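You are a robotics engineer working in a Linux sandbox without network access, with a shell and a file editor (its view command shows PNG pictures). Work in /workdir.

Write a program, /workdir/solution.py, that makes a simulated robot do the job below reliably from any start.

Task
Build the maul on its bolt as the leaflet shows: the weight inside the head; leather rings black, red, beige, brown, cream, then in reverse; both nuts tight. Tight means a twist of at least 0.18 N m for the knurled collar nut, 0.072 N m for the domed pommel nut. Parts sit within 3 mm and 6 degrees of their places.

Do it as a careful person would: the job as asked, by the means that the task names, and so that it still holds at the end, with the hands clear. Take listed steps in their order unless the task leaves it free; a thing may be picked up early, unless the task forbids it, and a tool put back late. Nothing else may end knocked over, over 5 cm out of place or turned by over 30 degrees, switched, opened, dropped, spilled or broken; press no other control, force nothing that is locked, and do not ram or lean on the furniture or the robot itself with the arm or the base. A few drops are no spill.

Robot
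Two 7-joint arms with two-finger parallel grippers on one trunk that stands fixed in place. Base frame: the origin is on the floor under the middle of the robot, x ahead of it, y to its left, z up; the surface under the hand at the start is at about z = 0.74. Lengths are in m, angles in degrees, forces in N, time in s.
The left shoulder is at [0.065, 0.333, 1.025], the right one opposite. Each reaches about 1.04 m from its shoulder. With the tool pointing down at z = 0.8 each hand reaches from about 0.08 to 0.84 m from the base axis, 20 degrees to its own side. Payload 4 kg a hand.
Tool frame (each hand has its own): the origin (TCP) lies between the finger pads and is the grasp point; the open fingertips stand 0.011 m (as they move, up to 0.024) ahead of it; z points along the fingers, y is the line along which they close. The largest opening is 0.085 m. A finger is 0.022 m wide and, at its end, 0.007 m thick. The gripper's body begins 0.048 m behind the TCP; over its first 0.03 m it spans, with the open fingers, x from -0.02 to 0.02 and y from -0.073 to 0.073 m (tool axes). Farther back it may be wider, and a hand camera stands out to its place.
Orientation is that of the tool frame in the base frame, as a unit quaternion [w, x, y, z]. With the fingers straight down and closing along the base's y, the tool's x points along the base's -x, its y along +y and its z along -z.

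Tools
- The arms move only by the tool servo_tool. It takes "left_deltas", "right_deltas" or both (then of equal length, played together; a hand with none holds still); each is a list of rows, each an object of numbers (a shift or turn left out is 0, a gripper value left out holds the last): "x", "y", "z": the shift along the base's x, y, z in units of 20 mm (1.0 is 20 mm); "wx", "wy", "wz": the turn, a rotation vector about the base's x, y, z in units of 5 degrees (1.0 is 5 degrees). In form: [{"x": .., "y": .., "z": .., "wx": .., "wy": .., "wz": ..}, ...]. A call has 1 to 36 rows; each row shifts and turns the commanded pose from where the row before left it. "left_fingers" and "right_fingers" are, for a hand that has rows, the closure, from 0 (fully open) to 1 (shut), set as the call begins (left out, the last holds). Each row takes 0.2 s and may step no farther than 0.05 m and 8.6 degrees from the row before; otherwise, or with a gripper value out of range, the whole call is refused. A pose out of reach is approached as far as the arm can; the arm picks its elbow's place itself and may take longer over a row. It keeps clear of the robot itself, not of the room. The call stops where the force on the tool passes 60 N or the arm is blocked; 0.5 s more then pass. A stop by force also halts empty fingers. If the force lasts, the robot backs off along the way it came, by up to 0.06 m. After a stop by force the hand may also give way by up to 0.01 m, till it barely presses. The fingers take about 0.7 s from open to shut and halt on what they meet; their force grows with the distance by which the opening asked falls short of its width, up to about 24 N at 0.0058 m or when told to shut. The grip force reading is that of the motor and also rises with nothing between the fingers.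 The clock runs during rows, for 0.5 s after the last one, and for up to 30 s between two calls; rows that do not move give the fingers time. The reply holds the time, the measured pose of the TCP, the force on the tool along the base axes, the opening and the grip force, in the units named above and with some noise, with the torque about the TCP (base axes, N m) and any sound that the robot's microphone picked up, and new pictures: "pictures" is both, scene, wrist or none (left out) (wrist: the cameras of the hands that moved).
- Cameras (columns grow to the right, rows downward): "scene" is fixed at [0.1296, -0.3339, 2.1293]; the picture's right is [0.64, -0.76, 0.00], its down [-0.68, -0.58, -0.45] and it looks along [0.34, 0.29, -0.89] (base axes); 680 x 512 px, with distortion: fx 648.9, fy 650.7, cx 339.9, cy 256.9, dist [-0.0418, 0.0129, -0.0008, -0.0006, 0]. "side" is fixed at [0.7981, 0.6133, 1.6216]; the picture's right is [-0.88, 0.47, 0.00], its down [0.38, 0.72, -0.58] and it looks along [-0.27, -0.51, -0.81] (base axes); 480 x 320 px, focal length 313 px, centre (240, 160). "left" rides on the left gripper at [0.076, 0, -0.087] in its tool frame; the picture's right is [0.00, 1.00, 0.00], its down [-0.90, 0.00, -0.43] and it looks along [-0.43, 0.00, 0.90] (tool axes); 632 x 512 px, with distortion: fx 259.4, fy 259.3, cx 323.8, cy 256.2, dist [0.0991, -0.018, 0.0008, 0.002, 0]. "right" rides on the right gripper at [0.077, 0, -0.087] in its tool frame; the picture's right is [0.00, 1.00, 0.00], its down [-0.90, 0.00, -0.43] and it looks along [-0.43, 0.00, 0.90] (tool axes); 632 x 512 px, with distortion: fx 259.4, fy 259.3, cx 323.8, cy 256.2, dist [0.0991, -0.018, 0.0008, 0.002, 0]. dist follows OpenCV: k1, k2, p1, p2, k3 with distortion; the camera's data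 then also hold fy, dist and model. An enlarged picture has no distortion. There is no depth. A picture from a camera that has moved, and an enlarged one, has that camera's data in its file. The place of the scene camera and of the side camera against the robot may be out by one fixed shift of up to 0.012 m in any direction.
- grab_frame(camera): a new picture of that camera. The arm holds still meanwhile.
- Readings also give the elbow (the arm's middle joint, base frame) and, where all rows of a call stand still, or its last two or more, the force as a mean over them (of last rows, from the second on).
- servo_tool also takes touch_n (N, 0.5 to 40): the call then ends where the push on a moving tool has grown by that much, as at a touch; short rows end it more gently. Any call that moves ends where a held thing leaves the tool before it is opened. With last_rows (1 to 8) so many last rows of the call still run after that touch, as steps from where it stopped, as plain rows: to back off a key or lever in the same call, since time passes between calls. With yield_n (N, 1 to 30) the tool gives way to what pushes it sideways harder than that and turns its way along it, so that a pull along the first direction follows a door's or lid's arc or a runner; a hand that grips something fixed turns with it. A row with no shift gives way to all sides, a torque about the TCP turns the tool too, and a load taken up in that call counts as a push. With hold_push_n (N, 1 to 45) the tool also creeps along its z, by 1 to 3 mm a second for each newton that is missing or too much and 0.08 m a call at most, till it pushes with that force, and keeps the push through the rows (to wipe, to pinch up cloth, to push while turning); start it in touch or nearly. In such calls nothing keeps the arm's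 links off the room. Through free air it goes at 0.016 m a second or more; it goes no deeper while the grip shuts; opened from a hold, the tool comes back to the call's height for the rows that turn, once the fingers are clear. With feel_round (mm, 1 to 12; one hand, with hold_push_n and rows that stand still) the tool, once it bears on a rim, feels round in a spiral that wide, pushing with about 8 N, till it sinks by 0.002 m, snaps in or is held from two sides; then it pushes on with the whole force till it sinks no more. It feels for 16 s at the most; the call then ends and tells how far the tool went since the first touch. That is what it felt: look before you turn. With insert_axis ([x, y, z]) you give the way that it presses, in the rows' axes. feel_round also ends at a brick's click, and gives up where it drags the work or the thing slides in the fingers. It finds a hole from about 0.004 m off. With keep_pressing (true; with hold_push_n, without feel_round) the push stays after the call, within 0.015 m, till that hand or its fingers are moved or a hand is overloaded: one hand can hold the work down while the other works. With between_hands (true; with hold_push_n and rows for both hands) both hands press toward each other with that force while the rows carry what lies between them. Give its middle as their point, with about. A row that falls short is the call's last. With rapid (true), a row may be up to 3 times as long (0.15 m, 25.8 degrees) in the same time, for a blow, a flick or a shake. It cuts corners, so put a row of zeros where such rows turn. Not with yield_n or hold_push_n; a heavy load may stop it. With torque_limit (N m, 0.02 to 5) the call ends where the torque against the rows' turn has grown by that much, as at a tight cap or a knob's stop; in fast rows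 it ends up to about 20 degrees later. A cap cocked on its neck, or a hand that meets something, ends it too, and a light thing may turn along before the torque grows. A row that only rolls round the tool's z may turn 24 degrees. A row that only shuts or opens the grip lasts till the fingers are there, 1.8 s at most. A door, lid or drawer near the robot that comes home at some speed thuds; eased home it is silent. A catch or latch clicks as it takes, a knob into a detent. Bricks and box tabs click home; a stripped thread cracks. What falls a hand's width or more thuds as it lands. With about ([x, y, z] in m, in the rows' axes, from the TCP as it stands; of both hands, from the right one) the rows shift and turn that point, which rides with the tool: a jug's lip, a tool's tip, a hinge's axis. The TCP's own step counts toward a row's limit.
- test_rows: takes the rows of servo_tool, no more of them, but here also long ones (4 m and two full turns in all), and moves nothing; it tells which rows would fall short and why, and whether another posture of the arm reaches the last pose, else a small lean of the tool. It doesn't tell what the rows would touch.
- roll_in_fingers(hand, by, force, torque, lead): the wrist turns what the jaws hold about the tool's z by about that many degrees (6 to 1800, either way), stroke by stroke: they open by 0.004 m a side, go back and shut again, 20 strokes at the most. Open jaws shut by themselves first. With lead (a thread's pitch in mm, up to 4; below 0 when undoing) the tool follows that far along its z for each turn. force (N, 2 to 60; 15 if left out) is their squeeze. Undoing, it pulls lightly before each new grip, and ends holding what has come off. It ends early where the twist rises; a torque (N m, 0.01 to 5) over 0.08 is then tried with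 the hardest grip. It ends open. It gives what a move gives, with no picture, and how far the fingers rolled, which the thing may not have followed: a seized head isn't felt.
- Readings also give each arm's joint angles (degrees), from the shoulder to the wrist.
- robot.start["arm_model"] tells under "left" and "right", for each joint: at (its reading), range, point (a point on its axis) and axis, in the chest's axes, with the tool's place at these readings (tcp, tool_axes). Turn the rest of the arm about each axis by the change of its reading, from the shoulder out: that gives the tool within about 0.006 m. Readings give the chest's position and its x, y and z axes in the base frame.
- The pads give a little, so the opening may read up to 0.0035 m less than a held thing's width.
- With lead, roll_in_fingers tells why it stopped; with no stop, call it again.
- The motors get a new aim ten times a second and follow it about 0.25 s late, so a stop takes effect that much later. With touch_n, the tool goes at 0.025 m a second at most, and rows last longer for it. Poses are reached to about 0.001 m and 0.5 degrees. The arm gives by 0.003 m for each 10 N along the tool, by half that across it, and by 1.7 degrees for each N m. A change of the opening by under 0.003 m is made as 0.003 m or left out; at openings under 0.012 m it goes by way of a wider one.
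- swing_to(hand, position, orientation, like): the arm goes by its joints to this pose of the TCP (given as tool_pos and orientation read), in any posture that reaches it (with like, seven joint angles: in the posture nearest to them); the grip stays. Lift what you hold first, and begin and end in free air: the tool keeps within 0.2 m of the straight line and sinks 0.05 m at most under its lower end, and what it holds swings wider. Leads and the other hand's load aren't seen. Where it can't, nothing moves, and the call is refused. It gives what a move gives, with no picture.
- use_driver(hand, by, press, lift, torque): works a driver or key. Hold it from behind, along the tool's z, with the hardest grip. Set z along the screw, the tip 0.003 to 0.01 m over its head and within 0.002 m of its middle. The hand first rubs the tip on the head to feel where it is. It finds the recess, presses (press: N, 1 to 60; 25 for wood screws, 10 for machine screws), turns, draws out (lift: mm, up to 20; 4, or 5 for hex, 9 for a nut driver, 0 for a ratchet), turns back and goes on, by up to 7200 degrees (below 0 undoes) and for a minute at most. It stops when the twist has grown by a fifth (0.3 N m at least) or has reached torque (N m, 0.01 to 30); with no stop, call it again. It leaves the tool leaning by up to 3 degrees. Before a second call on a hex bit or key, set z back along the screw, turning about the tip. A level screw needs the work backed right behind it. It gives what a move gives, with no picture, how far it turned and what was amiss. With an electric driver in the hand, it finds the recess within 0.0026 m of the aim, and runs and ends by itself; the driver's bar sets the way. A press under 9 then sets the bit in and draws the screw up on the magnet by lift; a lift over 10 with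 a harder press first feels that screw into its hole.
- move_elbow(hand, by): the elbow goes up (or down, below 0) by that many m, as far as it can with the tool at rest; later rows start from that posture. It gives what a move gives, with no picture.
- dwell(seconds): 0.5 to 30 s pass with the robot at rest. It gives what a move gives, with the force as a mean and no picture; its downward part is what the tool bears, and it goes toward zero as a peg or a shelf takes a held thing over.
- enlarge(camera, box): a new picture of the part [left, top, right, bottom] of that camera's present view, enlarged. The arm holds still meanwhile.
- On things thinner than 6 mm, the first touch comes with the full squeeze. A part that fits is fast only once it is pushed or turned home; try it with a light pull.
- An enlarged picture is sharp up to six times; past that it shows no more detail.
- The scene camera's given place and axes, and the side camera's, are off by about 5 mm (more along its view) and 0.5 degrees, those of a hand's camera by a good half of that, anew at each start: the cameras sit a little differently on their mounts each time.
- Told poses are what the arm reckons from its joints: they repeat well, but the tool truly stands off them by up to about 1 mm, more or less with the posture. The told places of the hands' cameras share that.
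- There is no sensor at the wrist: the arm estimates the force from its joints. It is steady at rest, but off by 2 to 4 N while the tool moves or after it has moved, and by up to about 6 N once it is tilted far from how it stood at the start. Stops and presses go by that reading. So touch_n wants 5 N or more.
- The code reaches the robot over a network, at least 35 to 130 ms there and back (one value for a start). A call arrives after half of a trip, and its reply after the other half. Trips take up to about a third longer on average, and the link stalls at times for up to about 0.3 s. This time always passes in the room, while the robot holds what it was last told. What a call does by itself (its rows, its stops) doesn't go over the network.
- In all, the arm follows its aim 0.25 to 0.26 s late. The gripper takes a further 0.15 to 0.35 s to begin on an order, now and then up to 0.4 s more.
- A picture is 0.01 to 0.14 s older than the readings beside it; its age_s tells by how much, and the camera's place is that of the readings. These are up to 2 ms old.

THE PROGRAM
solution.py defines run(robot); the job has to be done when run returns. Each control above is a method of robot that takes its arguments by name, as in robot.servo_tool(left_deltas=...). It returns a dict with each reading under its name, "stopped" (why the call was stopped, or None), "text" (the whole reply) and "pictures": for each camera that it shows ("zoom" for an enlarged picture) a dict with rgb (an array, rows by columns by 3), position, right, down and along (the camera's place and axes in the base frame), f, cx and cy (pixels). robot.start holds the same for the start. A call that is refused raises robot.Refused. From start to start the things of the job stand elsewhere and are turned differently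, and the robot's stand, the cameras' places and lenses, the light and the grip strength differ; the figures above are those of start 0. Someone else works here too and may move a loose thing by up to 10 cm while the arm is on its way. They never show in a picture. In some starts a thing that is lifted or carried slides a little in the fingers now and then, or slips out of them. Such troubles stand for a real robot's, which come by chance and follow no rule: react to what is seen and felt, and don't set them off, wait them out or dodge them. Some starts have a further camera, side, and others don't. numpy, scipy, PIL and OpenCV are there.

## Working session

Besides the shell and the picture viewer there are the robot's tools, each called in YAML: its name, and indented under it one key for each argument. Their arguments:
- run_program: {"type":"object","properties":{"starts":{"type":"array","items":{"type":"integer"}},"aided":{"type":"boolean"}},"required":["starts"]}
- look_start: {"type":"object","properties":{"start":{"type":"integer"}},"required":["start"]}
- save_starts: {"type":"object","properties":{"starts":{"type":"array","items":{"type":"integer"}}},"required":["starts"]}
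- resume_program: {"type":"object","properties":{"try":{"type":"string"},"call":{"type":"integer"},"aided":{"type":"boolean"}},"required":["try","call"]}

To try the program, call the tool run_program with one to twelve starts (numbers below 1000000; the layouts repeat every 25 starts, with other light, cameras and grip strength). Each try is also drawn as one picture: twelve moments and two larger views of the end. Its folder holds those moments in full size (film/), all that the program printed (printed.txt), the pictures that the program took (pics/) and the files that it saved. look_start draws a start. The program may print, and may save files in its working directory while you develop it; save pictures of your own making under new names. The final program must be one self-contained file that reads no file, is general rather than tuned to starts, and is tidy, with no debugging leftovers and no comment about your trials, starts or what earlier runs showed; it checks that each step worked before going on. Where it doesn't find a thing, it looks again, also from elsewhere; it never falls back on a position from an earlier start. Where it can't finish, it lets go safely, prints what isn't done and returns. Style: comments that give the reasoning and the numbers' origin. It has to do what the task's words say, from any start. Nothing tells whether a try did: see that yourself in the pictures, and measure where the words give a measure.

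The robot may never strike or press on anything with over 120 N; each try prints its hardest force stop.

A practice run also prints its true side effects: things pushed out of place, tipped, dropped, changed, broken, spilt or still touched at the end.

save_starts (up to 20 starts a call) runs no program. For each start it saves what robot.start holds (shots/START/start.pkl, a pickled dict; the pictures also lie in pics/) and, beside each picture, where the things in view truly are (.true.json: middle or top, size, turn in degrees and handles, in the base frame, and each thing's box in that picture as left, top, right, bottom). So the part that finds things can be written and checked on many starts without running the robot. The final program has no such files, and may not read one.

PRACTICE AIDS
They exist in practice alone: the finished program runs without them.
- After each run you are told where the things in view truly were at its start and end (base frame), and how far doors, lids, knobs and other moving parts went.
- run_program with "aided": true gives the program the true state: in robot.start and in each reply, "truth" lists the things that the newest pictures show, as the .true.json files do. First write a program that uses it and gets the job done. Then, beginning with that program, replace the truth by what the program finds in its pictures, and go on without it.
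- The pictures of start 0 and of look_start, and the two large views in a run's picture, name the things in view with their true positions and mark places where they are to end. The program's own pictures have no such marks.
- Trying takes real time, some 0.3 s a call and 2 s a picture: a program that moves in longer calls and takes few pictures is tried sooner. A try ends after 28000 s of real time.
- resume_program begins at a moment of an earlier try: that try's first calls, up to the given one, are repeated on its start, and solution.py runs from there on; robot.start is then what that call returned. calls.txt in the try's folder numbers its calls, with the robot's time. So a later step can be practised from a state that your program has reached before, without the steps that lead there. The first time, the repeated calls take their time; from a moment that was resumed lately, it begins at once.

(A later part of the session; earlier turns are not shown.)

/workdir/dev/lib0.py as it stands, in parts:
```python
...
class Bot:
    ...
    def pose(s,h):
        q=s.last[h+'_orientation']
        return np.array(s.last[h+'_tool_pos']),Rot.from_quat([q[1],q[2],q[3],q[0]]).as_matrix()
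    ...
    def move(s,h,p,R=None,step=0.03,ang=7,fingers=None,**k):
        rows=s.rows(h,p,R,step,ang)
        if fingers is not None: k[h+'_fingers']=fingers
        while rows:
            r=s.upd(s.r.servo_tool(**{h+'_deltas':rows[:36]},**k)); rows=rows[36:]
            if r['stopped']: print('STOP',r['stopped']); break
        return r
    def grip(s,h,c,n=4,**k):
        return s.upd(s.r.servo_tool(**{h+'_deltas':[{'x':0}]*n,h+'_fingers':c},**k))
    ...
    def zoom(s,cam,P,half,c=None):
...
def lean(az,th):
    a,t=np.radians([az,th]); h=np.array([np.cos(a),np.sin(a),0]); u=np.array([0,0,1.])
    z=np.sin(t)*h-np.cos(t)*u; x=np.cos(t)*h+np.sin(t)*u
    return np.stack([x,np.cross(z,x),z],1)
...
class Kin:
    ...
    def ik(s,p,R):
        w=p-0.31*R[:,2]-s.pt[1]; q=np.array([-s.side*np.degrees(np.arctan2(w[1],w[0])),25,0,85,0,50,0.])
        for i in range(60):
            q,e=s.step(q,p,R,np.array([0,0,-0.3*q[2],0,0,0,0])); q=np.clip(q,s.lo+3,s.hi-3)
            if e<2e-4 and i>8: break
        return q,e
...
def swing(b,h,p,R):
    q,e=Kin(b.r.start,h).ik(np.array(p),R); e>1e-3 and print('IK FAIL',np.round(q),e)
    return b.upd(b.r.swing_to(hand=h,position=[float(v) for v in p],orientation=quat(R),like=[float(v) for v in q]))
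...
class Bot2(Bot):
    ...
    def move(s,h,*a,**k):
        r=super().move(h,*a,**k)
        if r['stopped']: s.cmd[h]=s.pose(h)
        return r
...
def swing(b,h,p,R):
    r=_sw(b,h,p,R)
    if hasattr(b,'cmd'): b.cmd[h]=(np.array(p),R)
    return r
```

```bash
cd /workdir; ls; ls dev runs; cat dev/lib0.py; cat dev/common.py; cat dev/p.sh dev/mont.py
```

```text
dev
pics
runs
shots
solution.py
start0
view
dev:
common.py
e1.py
e2.py
e3.py
lib0.py
mont.py
p.sh
t1.py
t2.py
t3.py
t4.py
t5.py
t6.py

runs:
003_start1
004_start3
005_start1
006_start1
007_start1
008_start1
009_start1
010_start1
011_start1
012_start1
013_start16
013_start26
013_start6
013_start7
014_start7
015_start7
import numpy as np, cv2, pickle
from scipy.spatial.transform import Rotation as Rot
def rz(a): return Rot.from_euler('z',a,degrees=True).as_matrix()
def ry(a): return Rot.from_euler('y',a,degrees=True).as_matrix()
DOWN=np.diag([-1.,1,-1])
def frame(yaw=0,tilt=0):
    # tilt>0: fingers point forward (+x), camera on the lower side
    return rz(yaw)@ry(-tilt)@DOWN
class Bot:
    def __init__(s,robot):
        s.r=robot; s.last=dict(robot.start)
    def upd(s,r):
        s.last.update(r); return r
    def pose(s,h):
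        q=s.last[h+'_orientation']
        return np.array(s.last[h+'_tool_pos']),Rot.from_quat([q[1],q[2],q[3],q[0]]).as_matrix()
    def rows(s,h,p,R=None,step=0.03,ang=7):
        p0,R0=s.pose(h)
        d=np.array(p)-p0
        w=np.zeros(3) if R is None else Rot.from_matrix(R@R0.T).as_rotvec(degrees=True)
        n=int(max(1,np.ceil(np.linalg.norm(d)/step),np.ceil(np.linalg.norm(w)/ang)))
        return [dict(zip(('x','y','z','wx','wy','wz'),map(float,[*(d/n/0.02),*(w/n/5)])))]*n
    def move(s,h,p,R=None,step=0.03,ang=7,fingers=None,**k):
        rows=s.rows(h,p,R,step,ang)
        if fingers is not None: k[h+'_fingers']=fingers
        while rows:
            r=s.upd(s.r.servo_tool(**{h+'_deltas':rows[:36]},**k)); rows=rows[36:]
            if r['stopped']: print('STOP',r['stopped']); break
        return r
    def grip(s,h,c,n=4,**k):
        return s.upd(s.r.servo_tool(**{h+'_deltas':[{'x':0}]*n,h+'_fingers':c},**k))
    def show(s,h,tag=''):
        l=s.last; print(tag,'t',l['t'],l[h+'_tool_pos'],l[h+'_orientation'],'F',l[h+'_wrist_force'],'M',l[h+'_moment'],'w',l[h+'_gripper_width'],l[h+'_grasp_force'],l[h+'_joint angles'],l['stopped'])
    def zoom(s,cam,P,half,c=None):
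        "enlarge about base point P, half = half width in m"
        if cam in('left','right'):
            p,R=s.pose(cam)
            if not hasattr(s,'mount'): s.mount={}
            if cam not in s.mount:
                c0=s.r.grab_frame(camera=cam)['pictures'][cam]
                s.mount[cam]=(R.T@(c0['position']-p),[R.T@c0[k] for k in('right','down','along')],c0)
            o,ax,c0=s.mount[cam]; c=dict(c0,position=p+R@o,right=R@ax[0],down=R@ax[1],along=R@ax[2])
        else: c=s.r.grab_frame(camera=cam)['pictures'][cam]
        v=np.array(P)-c['position']; z=v@c['along']
        u=c['f']*(v@c['right'])/z+c['cx']; w=c['f']*(v@c['down'])/z+c['cy']; hw=c['f']*half/z
        return s.r.enlarge(camera=cam,box=[int(u-hw),int(w-hw*.8),int(u+hw),int(w+hw*.8)])['pictures']['zoom']
def find(r,name,i=0):
    return [t for t in r['truth'] if t['name']==name][i]
def lean(az,th):
    a,t=np.radians([az,th]); h=np.array([np.cos(a),np.sin(a),0]); u=np.array([0,0,1.])
    z=np.sin(t)*h-np.cos(t)*u; x=np.cos(t)*h+np.sin(t)*u
    return np.stack([x,np.cross(z,x),z],1)
def quat(R):
    x=Rot.from_matrix(R).as_quat(); return [float(v) for v in(x[3],x[0],x[1],x[2])]
class Kin:
    def __init__(s,start,h):
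        m=start['arm_model'][h]; C=np.array(start['chest axes']).T; o=np.array(start['chest position'])
        s.at=np.array(m['at']); s.lo,s.hi=np.array(m['range']).T
        s.pt=np.array(m['point'])@C.T+o; s.ax=np.array(m['axis'])@C.T; s.ax/=np.linalg.norm(s.ax,axis=1)[:,None]
        s.tcp=C@m['tcp']+o; s.R=C@np.array(m['tool_axes']).T; s.side=1 if h=='left' else -1
    def fk(s,q):
        R=np.eye(3);t=np.zeros(3);P=[];A=[]
        for p,a,d in zip(s.pt,s.ax,np.radians(q-s.at)):
            P.append(R@p+t);A.append(R@a)
            Q=cv2.Rodrigues(a*d)[0]; t=t+R@(p-Q@p); R=R@Q
        return R@s.tcp+t,R@s.R,np.array(P),np.array(A)
    def step(s,q,p,R,bias=None):
        t,Q,P,A=s.fk(q); e=np.r_[p-t,0.3*cv2.Rodrigues(R@Q.T)[0].ravel()]
        J=np.vstack([np.cross(A,t-P).T,0.3*A.T]); Ji=J.T@np.linalg.inv(J@J.T+1e-4*np.eye(6))
        d=np.degrees(Ji@e)
        if bias is not None: d+=(np.eye(7)-Ji@J)@bias
        return q+d*min(1,20/max(1e-9,abs(d).max())),np.linalg.norm(e)
    def ik(s,p,R):
        w=p-0.31*R[:,2]-s.pt[1]; q=np.array([-s.side*np.degrees(np.arctan2(w[1],w[0])),25,0,85,0,50,0.])
        for i in range(60):
            q,e=s.step(q,p,R,np.array([0,0,-0.3*q[2],0,0,0,0])); q=np.clip(q,s.lo+3,s.hi-3)
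            if e<2e-4 and i>8: break
        return q,e
    def follow(s,q,p,R):
        p0,R0=s.fk(q)[:2]; w=cv2.Rodrigues(R@R0.T)[0].ravel()
        for f in np.linspace(0,1,31)[1:]:
            for _ in range(2): q,e=s.step(q,p0+f*(p-p0),cv2.Rodrigues(w*f)[0]@R0)
        return q,e
def swing(b,h,p,R):
    q,e=Kin(b.r.start,h).ik(np.array(p),R); e>1e-3 and print('IK FAIL',np.round(q),e)
    return b.upd(b.r.swing_to(hand=h,position=[float(v) for v in p],orientation=quat(R),like=[float(v) for v in q]))
def tipz(w): return np.sqrt(0.057**2-(w/2-0.005)**2)-0.0325
UP=np.array([0,0,1.])
def hold_point(d,th,rise,u=0.001):
    t=np.radians(th); return np.array([-0.011,0,tipz(d)])+u*np.array([np.cos(t),0,np.sin(t)])+rise*np.array([np.sin(t),0,-np.cos(t)])
def closure(w): return float(np.clip(1-w/0.085,0,1))
def pick(b,h,P,d,az,th,rise):
    R=lean(az,th); g=hold_point(d,th,rise); P=np.array(P)
    swing(b,h,np.r_[(P-R@g)[:2],1.0],R)
    b.move(h,P-R@g+0.06*UP,R,fingers=closure(d+0.016),pictures='wrist'); b.zoom(h,P,0.045)
    b.move(h,P-R@g+0.01*UP,R,step=0.01); b.move(h,P-R@g,R,step=0.002,touch_n=8); b.show(h,'down')
    b.grip(h,1.0); b.show(h,'grip')
    b.move(h,P-R@g+0.03*UP,R,step=0.005); b.move(h,np.r_[(P-R@g)[:2],1.03],R); b.show(h,'up')
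    return g
def near(b,name,P):
    t=min([t for t in b.last['truth'] if t['name']==name],key=lambda t:np.linalg.norm(np.array(t['centre'])-P))
    return {k:t[k] for k in('centre','yaw','tilt')}
def thread(b,h,g,az,th,B,hh,zseat,name,d):
    R=lean(az,th); at=lambda z:np.r_[B,z]-R@g
    swing(b,h,at(0.954+hh+0.05),R)
    b.move(h,at(0.954+hh+0.005),R,step=0.01); b.move(h,at(0.954+hh+0.005),R,pictures='wrist'); b.zoom(h,np.r_[B,0.96],0.035); print(near(b,name,np.r_[B,0.96]))
    b.move(h,at(0.954+hh-0.012),R,step=0.001,touch_n=10); b.show(h,'enter')
    if b.last['stopped']: raise SystemExit
    if zseat+hh<0.85:
        b.move(h,at(0.838+hh+0.004),R,step=0.005,touch_n=10); b.show(h,'shoulder')
        b.move(h,at(max(zseat,0.838+hh-0.008)),R,step=0.001,touch_n=10); b.show(h,'over')
    if not b.last['stopped']: b.move(h,at(zseat),R,step=0.005,touch_n=10); b.show(h,'seat')
    print(near(b,name,np.r_[B,zseat]))
def leave(b,h,d,name=None):
    b.grip(h,closure(d+0.016)); p,R=b.pose(h); f=R[:,2]*[1,1,0]; f/=np.linalg.norm(f)
    b.move(h,p-0.04*f+0.02*UP,R,step=0.01,pictures='wrist'); b.move(h,np.r_[(p-0.05*f)[:2],1.03],R)
    if name: print('left',near(b,name,p))
class Bot2(Bot):
    "tracks the commanded pose"
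    def __init__(s,robot):
        super().__init__(robot); s.cmd={h:s.pose(h) for h in('left','right')}
    def rows(s,h,p,R=None,step=0.03,ang=7):
        p0,R0=s.cmd[h]; R=R0 if R is None else R
        d=np.array(p)-p0; w=Rot.from_matrix(R@R0.T).as_rotvec(degrees=True)
        n=int(max(1,np.ceil(np.linalg.norm(d)/step),np.ceil(np.linalg.norm(w)/ang)))
        s.cmd[h]=(np.array(p),R)
        return [dict(zip(('x','y','z','wx','wy','wz'),map(float,[*(d/n/0.02),*(w/n/5)])))]*n
    def move(s,h,*a,**k):
        r=super().move(h,*a,**k)
        if r['stopped']: s.cmd[h]=s.pose(h)
        return r
    def err(s,h):
        p,R=s.pose(h); return np.round((p-s.cmd[h][0])*1000,1),np.round(Rot.from_matrix(R@s.cmd[h][1].T).as_rotvec(degrees=True),2)
    def show(s,h,tag=''):
        l=s.last; print(tag,'t',l['t'],l[h+'_tool_pos'],'e',*s.err(h),'F',l[h+'_wrist_force'],'M',l[h+'_moment'],'w',l[h+'_gripper_width'],np.round(l[h+'_joint angles']).astype(int),(l['stopped'] or '')[:90],[x for x in l['text'].split('\n') if 'sound' in x or 'micro' in x] or '')
    def turn(s,h,C,a,dz,per=8,**k):
        "turn about the vertical through C"
        p,R=s.cmd[h]; n=int(np.ceil(abs(a)/per)); rows=[]
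        for i in range(1,n+1):
            q=np.r_[C,0]+rz(a*i/n)@(p-np.r_[C,0])+[0,0,dz*i/n]; rows+=s.rows(h,q,rz(a*i/n)@R,ang=8.5)
        r=s.upd(s.r.servo_tool(**{h+'_deltas':rows},**k))
        if r['stopped']: s.cmd[h]=s.pose(h)
        return r
_sw=swing
def swing(b,h,p,R):
    r=_sw(b,h,p,R)
    if hasattr(b,'cmd'): b.cmd[h]=(np.array(p),R)
    return r
import pickle,json,glob,numpy as np,cv2
def load(s): return pickle.load(open(f'/workdir/shots/{s}/start.pkl','rb'))
def truth(s):
    th={}
    for f in glob.glob(f'/workdir/shots/{s}/pics/*.true.json'):
        for t in json.load(open(f))['things']:
            th[(t['name'],tuple(t['centre']))]=t
    return [th[k] for k in sorted(th)]
def project(c,P):
    P=np.asarray(P,float)-np.array(c['position'])
    x=P@np.array(c['right']);y=P@np.array(c['down']);z=P@np.array(c['along'])
    x=x/z;y=y/z
    if 'dist' in c:
        k1,k2,p1,p2,k3=c['dist'];r2=x*x+y*y;g=1+k1*r2+k2*r2*r2+k3*r2**3
        x,y=x*g+2*p1*x*y+p2*(r2+2*x*x),y*g+p1*(r2+2*y*y)+2*p2*x*y
    return np.stack([c['f']*x+c['cx'],c.get('fy',c['f'])*y+c['cy']],-1)
def ortho(c,z,x0,x1,y0,y1,res):
    xs=np.arange(x1,x0,-res);ys=np.arange(y1,y0,-res)
    X,Y=np.meshgrid(xs,ys,indexing='ij')
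    uv=project(c,np.stack([X,Y,np.full_like(X,z)],-1)).astype(np.float32)
    return cv2.remap(c['rgb'],uv[...,0],uv[...,1],cv2.INTER_CUBIC)
def loadpic(p):
    c=json.load(open(p.replace('.png','.json')));c['rgb']=cv2.imread(p)[:,:,::-1].copy()
    for k in('position','right','down','along'):c[k]=np.array(c[k])
    return c
#!/bin/bash
# condensed printed.txt of the newest run (or the given one)
d=${1:-$(ls -d /workdir/runs/* | tail -1)}
sed -e "s/'size': [^]]*], //; s/, 'foot_top_z.*//; s/; the commanded pose.*//; s/\[0\.[0-9]*, 0\.8[0-9]*, -\?0\.[0-9]*, 0\.[0-9]*\] F/F/" $d/printed.txt | grep -v '^ik'
import sys,cv2,numpy as np,os
# mont.py out cols scale files...
out,cols,sc=sys.argv[1],int(sys.argv[2]),float(sys.argv[3]);fs=sys.argv[4:]
ims=[cv2.imread(f) for f in fs]
H=max(i.shape[0] for i in ims);W=max(i.shape[1] for i in ims)
T=[]
for f,i in zip(fs,ims):
    t=np.zeros((H,W,3),np.uint8);t[:i.shape[0],:i.shape[1]]=i
    t=cv2.resize(t,None,fx=sc,fy=sc,interpolation=cv2.INTER_AREA if sc<1 else cv2.INTER_CUBIC)
    cv2.putText(t,os.path.basename(f)[:-4],(4,14),0,0.5,(0,255,255),1);T.append(t)
while len(T)%cols:T.append(T[0]*0)
cv2.imwrite(out,np.vstack([np.hstack(T[i:i+cols]) for i in range(0,len(T),cols)]))
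```

View /workdir/start0/pics/000_scene.png

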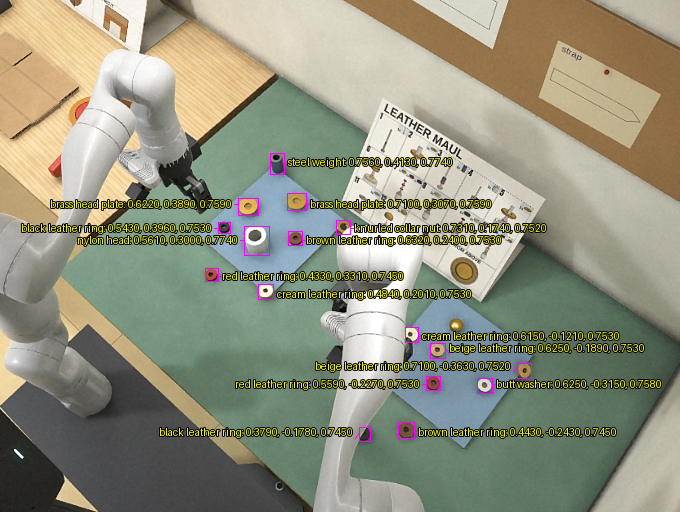

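```bash
cd /workdir; ls runs/005_start1/pics | grep png | tr '\n' ' '; echo; ls runs/008_start1/pics | grep png| tr '\n' ' '; echo; ls runs/014_start7/pics | grep png| tr '\n' ' '; echo;  ls runs/007_start1/pics | grep png| tr '\n' ' '; cat dev/e3.py; cat runs/014_start7/pics/$(ls runs/014_start7/pics | grep zoom.json | head -1)
```

```text
000_left.png 000_right.png 000_scene.png 000_side.png 004_left.png 005_zoom.png 006_zoom.png 007_zoom.png 008_zoom.png 011_left.png 012_zoom.png 013_left.png 014_zoom.png 017_left.png 018_zoom.png 019_left.png 020_zoom.png 021_left.png 023_zoom.png 024_left.png 025_zoom.png 026_left.png 027_zoom.png 030_right.png 031_zoom.png 032_right.png 034_zoom.png 035_right.png 036_zoom.png 037_right.png 
000_left.png 000_right.png 000_scene.png 000_side.png 005_left.png 006_zoom.png 016_left.png 018_zoom.png 026_left.png 030_left.png 031_zoom.png 041_left.png 043_zoom.png 051_left.png 055_left.png 056_zoom.png 067_left.png 068_zoom.png 076_left.png 079_left.png 081_zoom.png 090_left.png 092_zoom.png 099_left.png 103_left.png 104_zoom.png 113_left.png 114_zoom.png 
000_left.png 000_right.png 000_scene.png 000_side.png 005_left.png 006_left.png 007_zoom.png 017_left.png 018_zoom.png 027_left.png 031_left.png 032_zoom.png 043_left.png 044_zoom.png 053_left.png 057_left.png 058_zoom.png 069_left.png 070_zoom.png 078_left.png 081_left.png 083_zoom.png 093_left.png 094_zoom.png 101_left.png 105_left.png 106_zoom.png 116_left.png 117_zoom.png 122_zoom.png 
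000_left.png 000_right.png 000_scene.png 000_side.png 006_zoom.png 007_zoom.png 010_zoom.png 013_zoom.png 014_left.png 015_zoom.png 016_left.png 017_zoom.png 018_left.png 020_zoom.png 021_left.png 022_zoom.png 023_left.png 024_zoom.png def run(robot):
    b=Bot2(robot); B=np.array([0.625,-0.020]); h='left'; N='knurled collar nut'
    b.grip(h,closure(0.044)); b.turn(h,B,30,0)
    th=35; g=hold_point(0.032,th,0.004); z=0.8445
    R=lean(-30,th); b.move(h,np.r_[B,z]-R@g,R,step=0.003,ang=2); b.show(h,'relean')
    b.turn(h,B,-45,0)
    for i in range(30):
        b.turn(h,B,90,0); b.grip(h,1,n=1); m0=b.last[h+'_moment'][2]; y0=near(b,N,np.r_[B,0.8])['yaw']
        if i==0: b.show(h,'back')
        b.turn(h,B,-90,-0.002/4,per=5,torque_limit=0.25); t=near(b,N,np.r_[B,0.8]); 
        if i==0: b.show(h,'turn')
        print(i,b.last['t'],'z',t['centre'][2],'d',(y0-t['yaw'])%360,'M',m0,b.last[h+'_moment'][2],'F',b.last[h+'_wrist_force'],b.last['stopped'])
        if b.last['stopped'] and t['centre'][2]<0.8355 or (y0-t['yaw'])%360<60 and not b.last['stopped']: print(b.last['text']); break
        if b.last['stopped']:
            b.grip(h,closure(0.044),n=1); R=lean(-75,th); b.move(h,np.r_[B,t['centre'][2]]-R@g,R,step=0.003,ang=6)
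        else: b.grip(h,closure(0.044),n=1)
{"position": [0.5971, 0.3243, 0.9483], "right": [-0.0005, -1.0, -0.0041], "down": [-0.9116, 0.0023, -0.4112], "along": [0.4112, 0.0036, -0.9115], "f": 1299.5, "cx": 317.8, "cy": -105.0, "age_s": 0.109}
```

```bash
cd /workdir; python3 dev/mont.py view/m.png 5 0.5 $(ls runs/005_start1/pics/*zoom.png | head -20)
```

```text
(no output)
```

View /workdir/view/m.png

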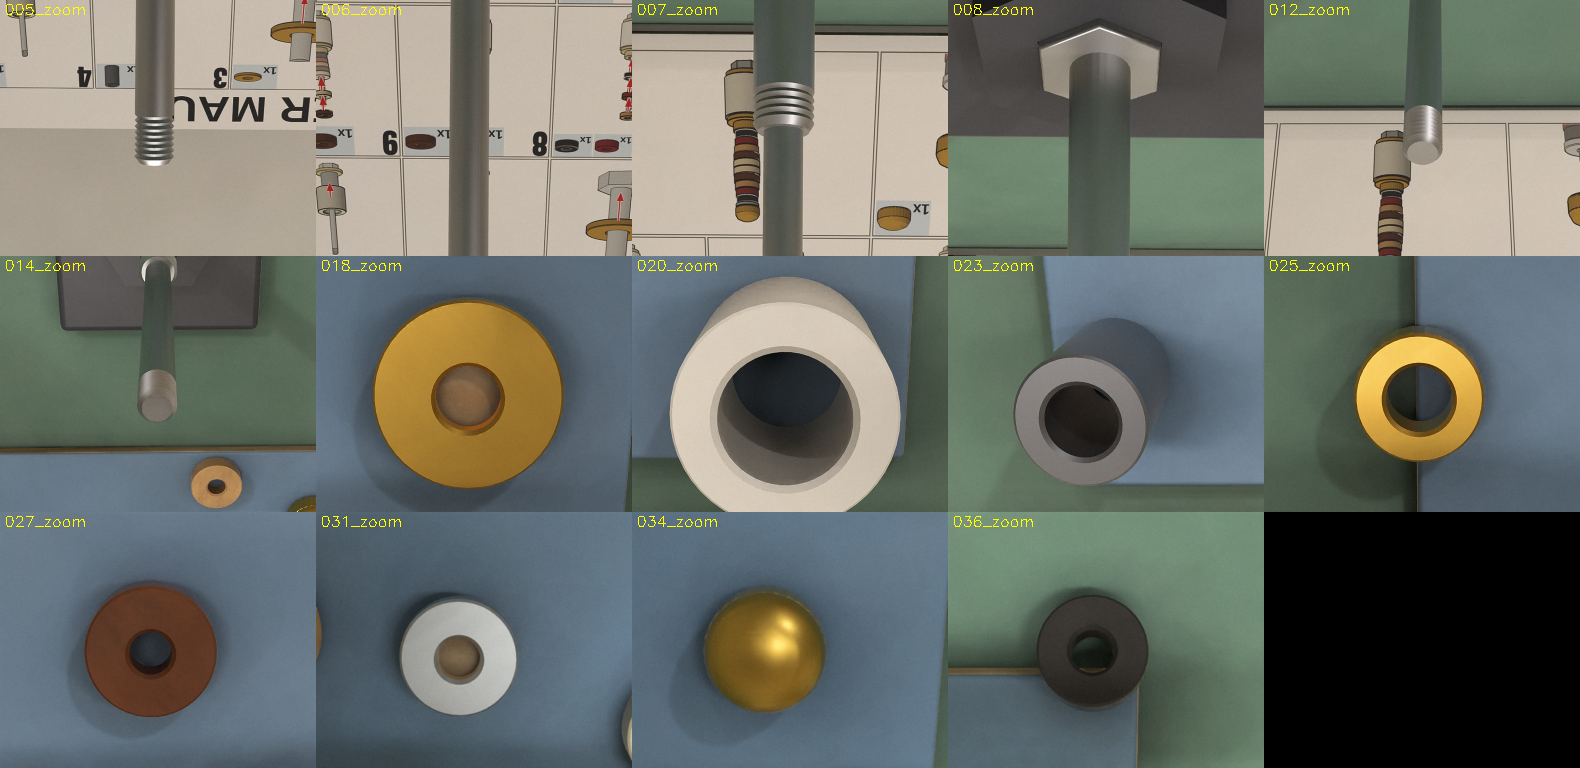

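```bash
cd /workdir; P=runs/014_start7/pics; python3 dev/mont.py view/m.png 4 0.6 $P/005_left.png $P/006_left.png $P/017_left.png $P/018_zoom.png $P/043_left.png $P/044_zoom.png $P/069_left.png $P/070_zoom.png $P/101_left.png $P/116_left.png $P/117_zoom.png $P/122_zoom.png
```

```text
(no output)
```

View /workdir/view/m.png

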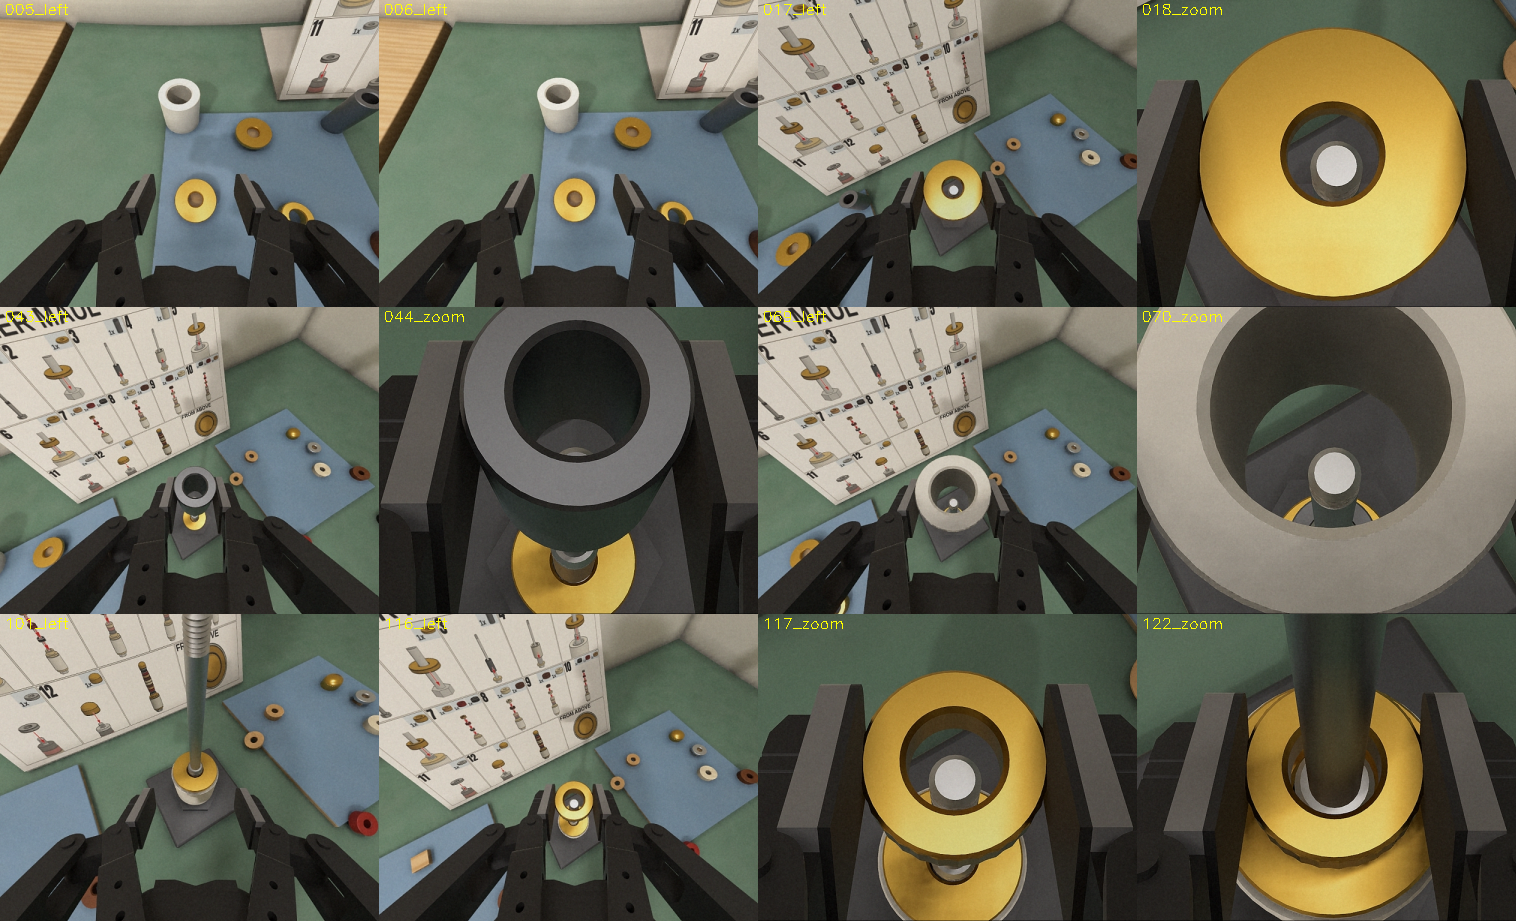

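```bash
cd /workdir; df -h . | tail -1; cat > dev/e4.py <<'EOF'
def run(robot):
    b=Bot2(robot); log=[]; T={}
    def note(r):
        for t in r.get('truth',[]): T[(t['name'],tuple(np.round(t['centre'],2)))]=t
    def rec(tag,c,t=None,h=None):
        log.append(dict(tag=tag,cam={k:v for k,v in c.items() if k!='rgb'},png=cv2.imencode('.jpg',c['rgb'],[1,97,cv2.IMWRITE_JPEG_SAMPLING_FACTOR,cv2.IMWRITE_JPEG_SAMPLING_FACTOR_444])[1],truth=t,hand=h,pose=b.pose(h),w=b.last[h+'_gripper_width']))
    def wide(h,tag,t=None):
        r=robot.grab_frame(camera=h); note(r); rec(tag,r['pictures'][h],t,h)
    note(robot.start)
    K={h:Kin(robot.start,h) for h in('left','right')}
    for h,s in(('left',1),('right',-1)):
        swing(b,h,np.array([0.42,s*0.28,1.12]),lean(0,12)); b.move(h,[0.40,s*0.28,1.04],lean(0,12)); b.grip(h,0,n=1); wide(h,'near')
        p,R=b.pose(h)
        for sy in(1,-1): rec('pad',b.zoom(h,p+R@[0.011,sy*0.046,-0.006],0.03),None,h)
    for h,s in(('left',1),('right',-1)):
        b.move(h,[0.56,s*0.28,1.04],lean(0,28)); wide(h,'far')
    W=[t for t in T.values() if t['name']=='butt washer'][0]['centre']; B=np.array([W[0],W[1]+0.345])
    def reach(h,P,z,back):
        sh=K[h].pt[1]; az=np.degrees(np.arctan2(P[1]-sh[1],P[0]-sh[0])); hd=np.array([np.cos(np.radians(az)),np.sin(np.radians(az)),0])
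        for th in(35,25,15,45):
            R=lean(az,th); p=np.r_[P[:2],z]-back*hd; q,e=K[h].ik(p,R)
            if e<1e-3 and q[3]<138: return p,R
        return p,lean(az,5)
    for h,s in(('left',1),('right',-1)):
        for back,z,th in((0.2,1.02,50),(0.1,1.02,40),(0.03,0.985,35),(0.03,0.985,50)):
            sh=K[h].pt[1]; az=np.degrees(np.arctan2(B[1]-sh[1],B[0]-sh[0])); hd=np.array([np.cos(np.radians(az)),np.sin(np.radians(az)),0])
            b.move(h,np.r_[B,z]-back*hd,lean(az,th))
            rec('bolt',b.zoom(h,np.r_[B,0.93 if back>0.05 else 0.954],0.07 if back>0.05 else 0.035),dict(centre=[*B,0.954]),h)
            if back>0.15: rec('bolt',b.zoom(h,np.r_[B,0.81],0.09),dict(centre=[*B,0.954]),h)
        b.move(h,b.cmd[h][0]*[1,1,0]+[0,0,1.04]); swing(b,h,np.array([0.45,s*0.28,1.08]),lean(0,25))
        for t in [t for t in T.values() if (t['centre'][1]-B[1])*s>0 and t['centre'][2]<0.8 and t['centre'][2]>0.74]:
            P=np.array(t['centre'])
            b.move(h,*reach(h,P,1.03,0.13)); rec('z1',b.zoom(h,P,0.06),t,h)
            if len(log)%3==0: wide(h,'look',t)
            if np.linalg.norm(P[:2]-B)<0.12:
                b.move(h,*reach(h,P,1.0,0.0)); rec('z2',b.zoom(h,P,0.05),t,h); continue
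            p,R=reach(h,P,0.84,0.01); b.move(h,np.r_[p[:2],1.03],R); b.move(h,p,R); rec('z2',b.zoom(h,P,0.05),t,h)
            b.move(h,np.r_[p[:2],1.03],R)
        b.move(h,[0.45,s*0.28,1.08],lean(0,25))
    pickle.dump(dict(log=log,T=list(T.values()),B=B),open('data.pkl','wb')); print(len(log),len(T),b.last['t'])
EOF
cat dev/lib0.py dev/e4.py > solution.py
```

```text
/dev/vda        252G  1.6G   80G   2% /
```

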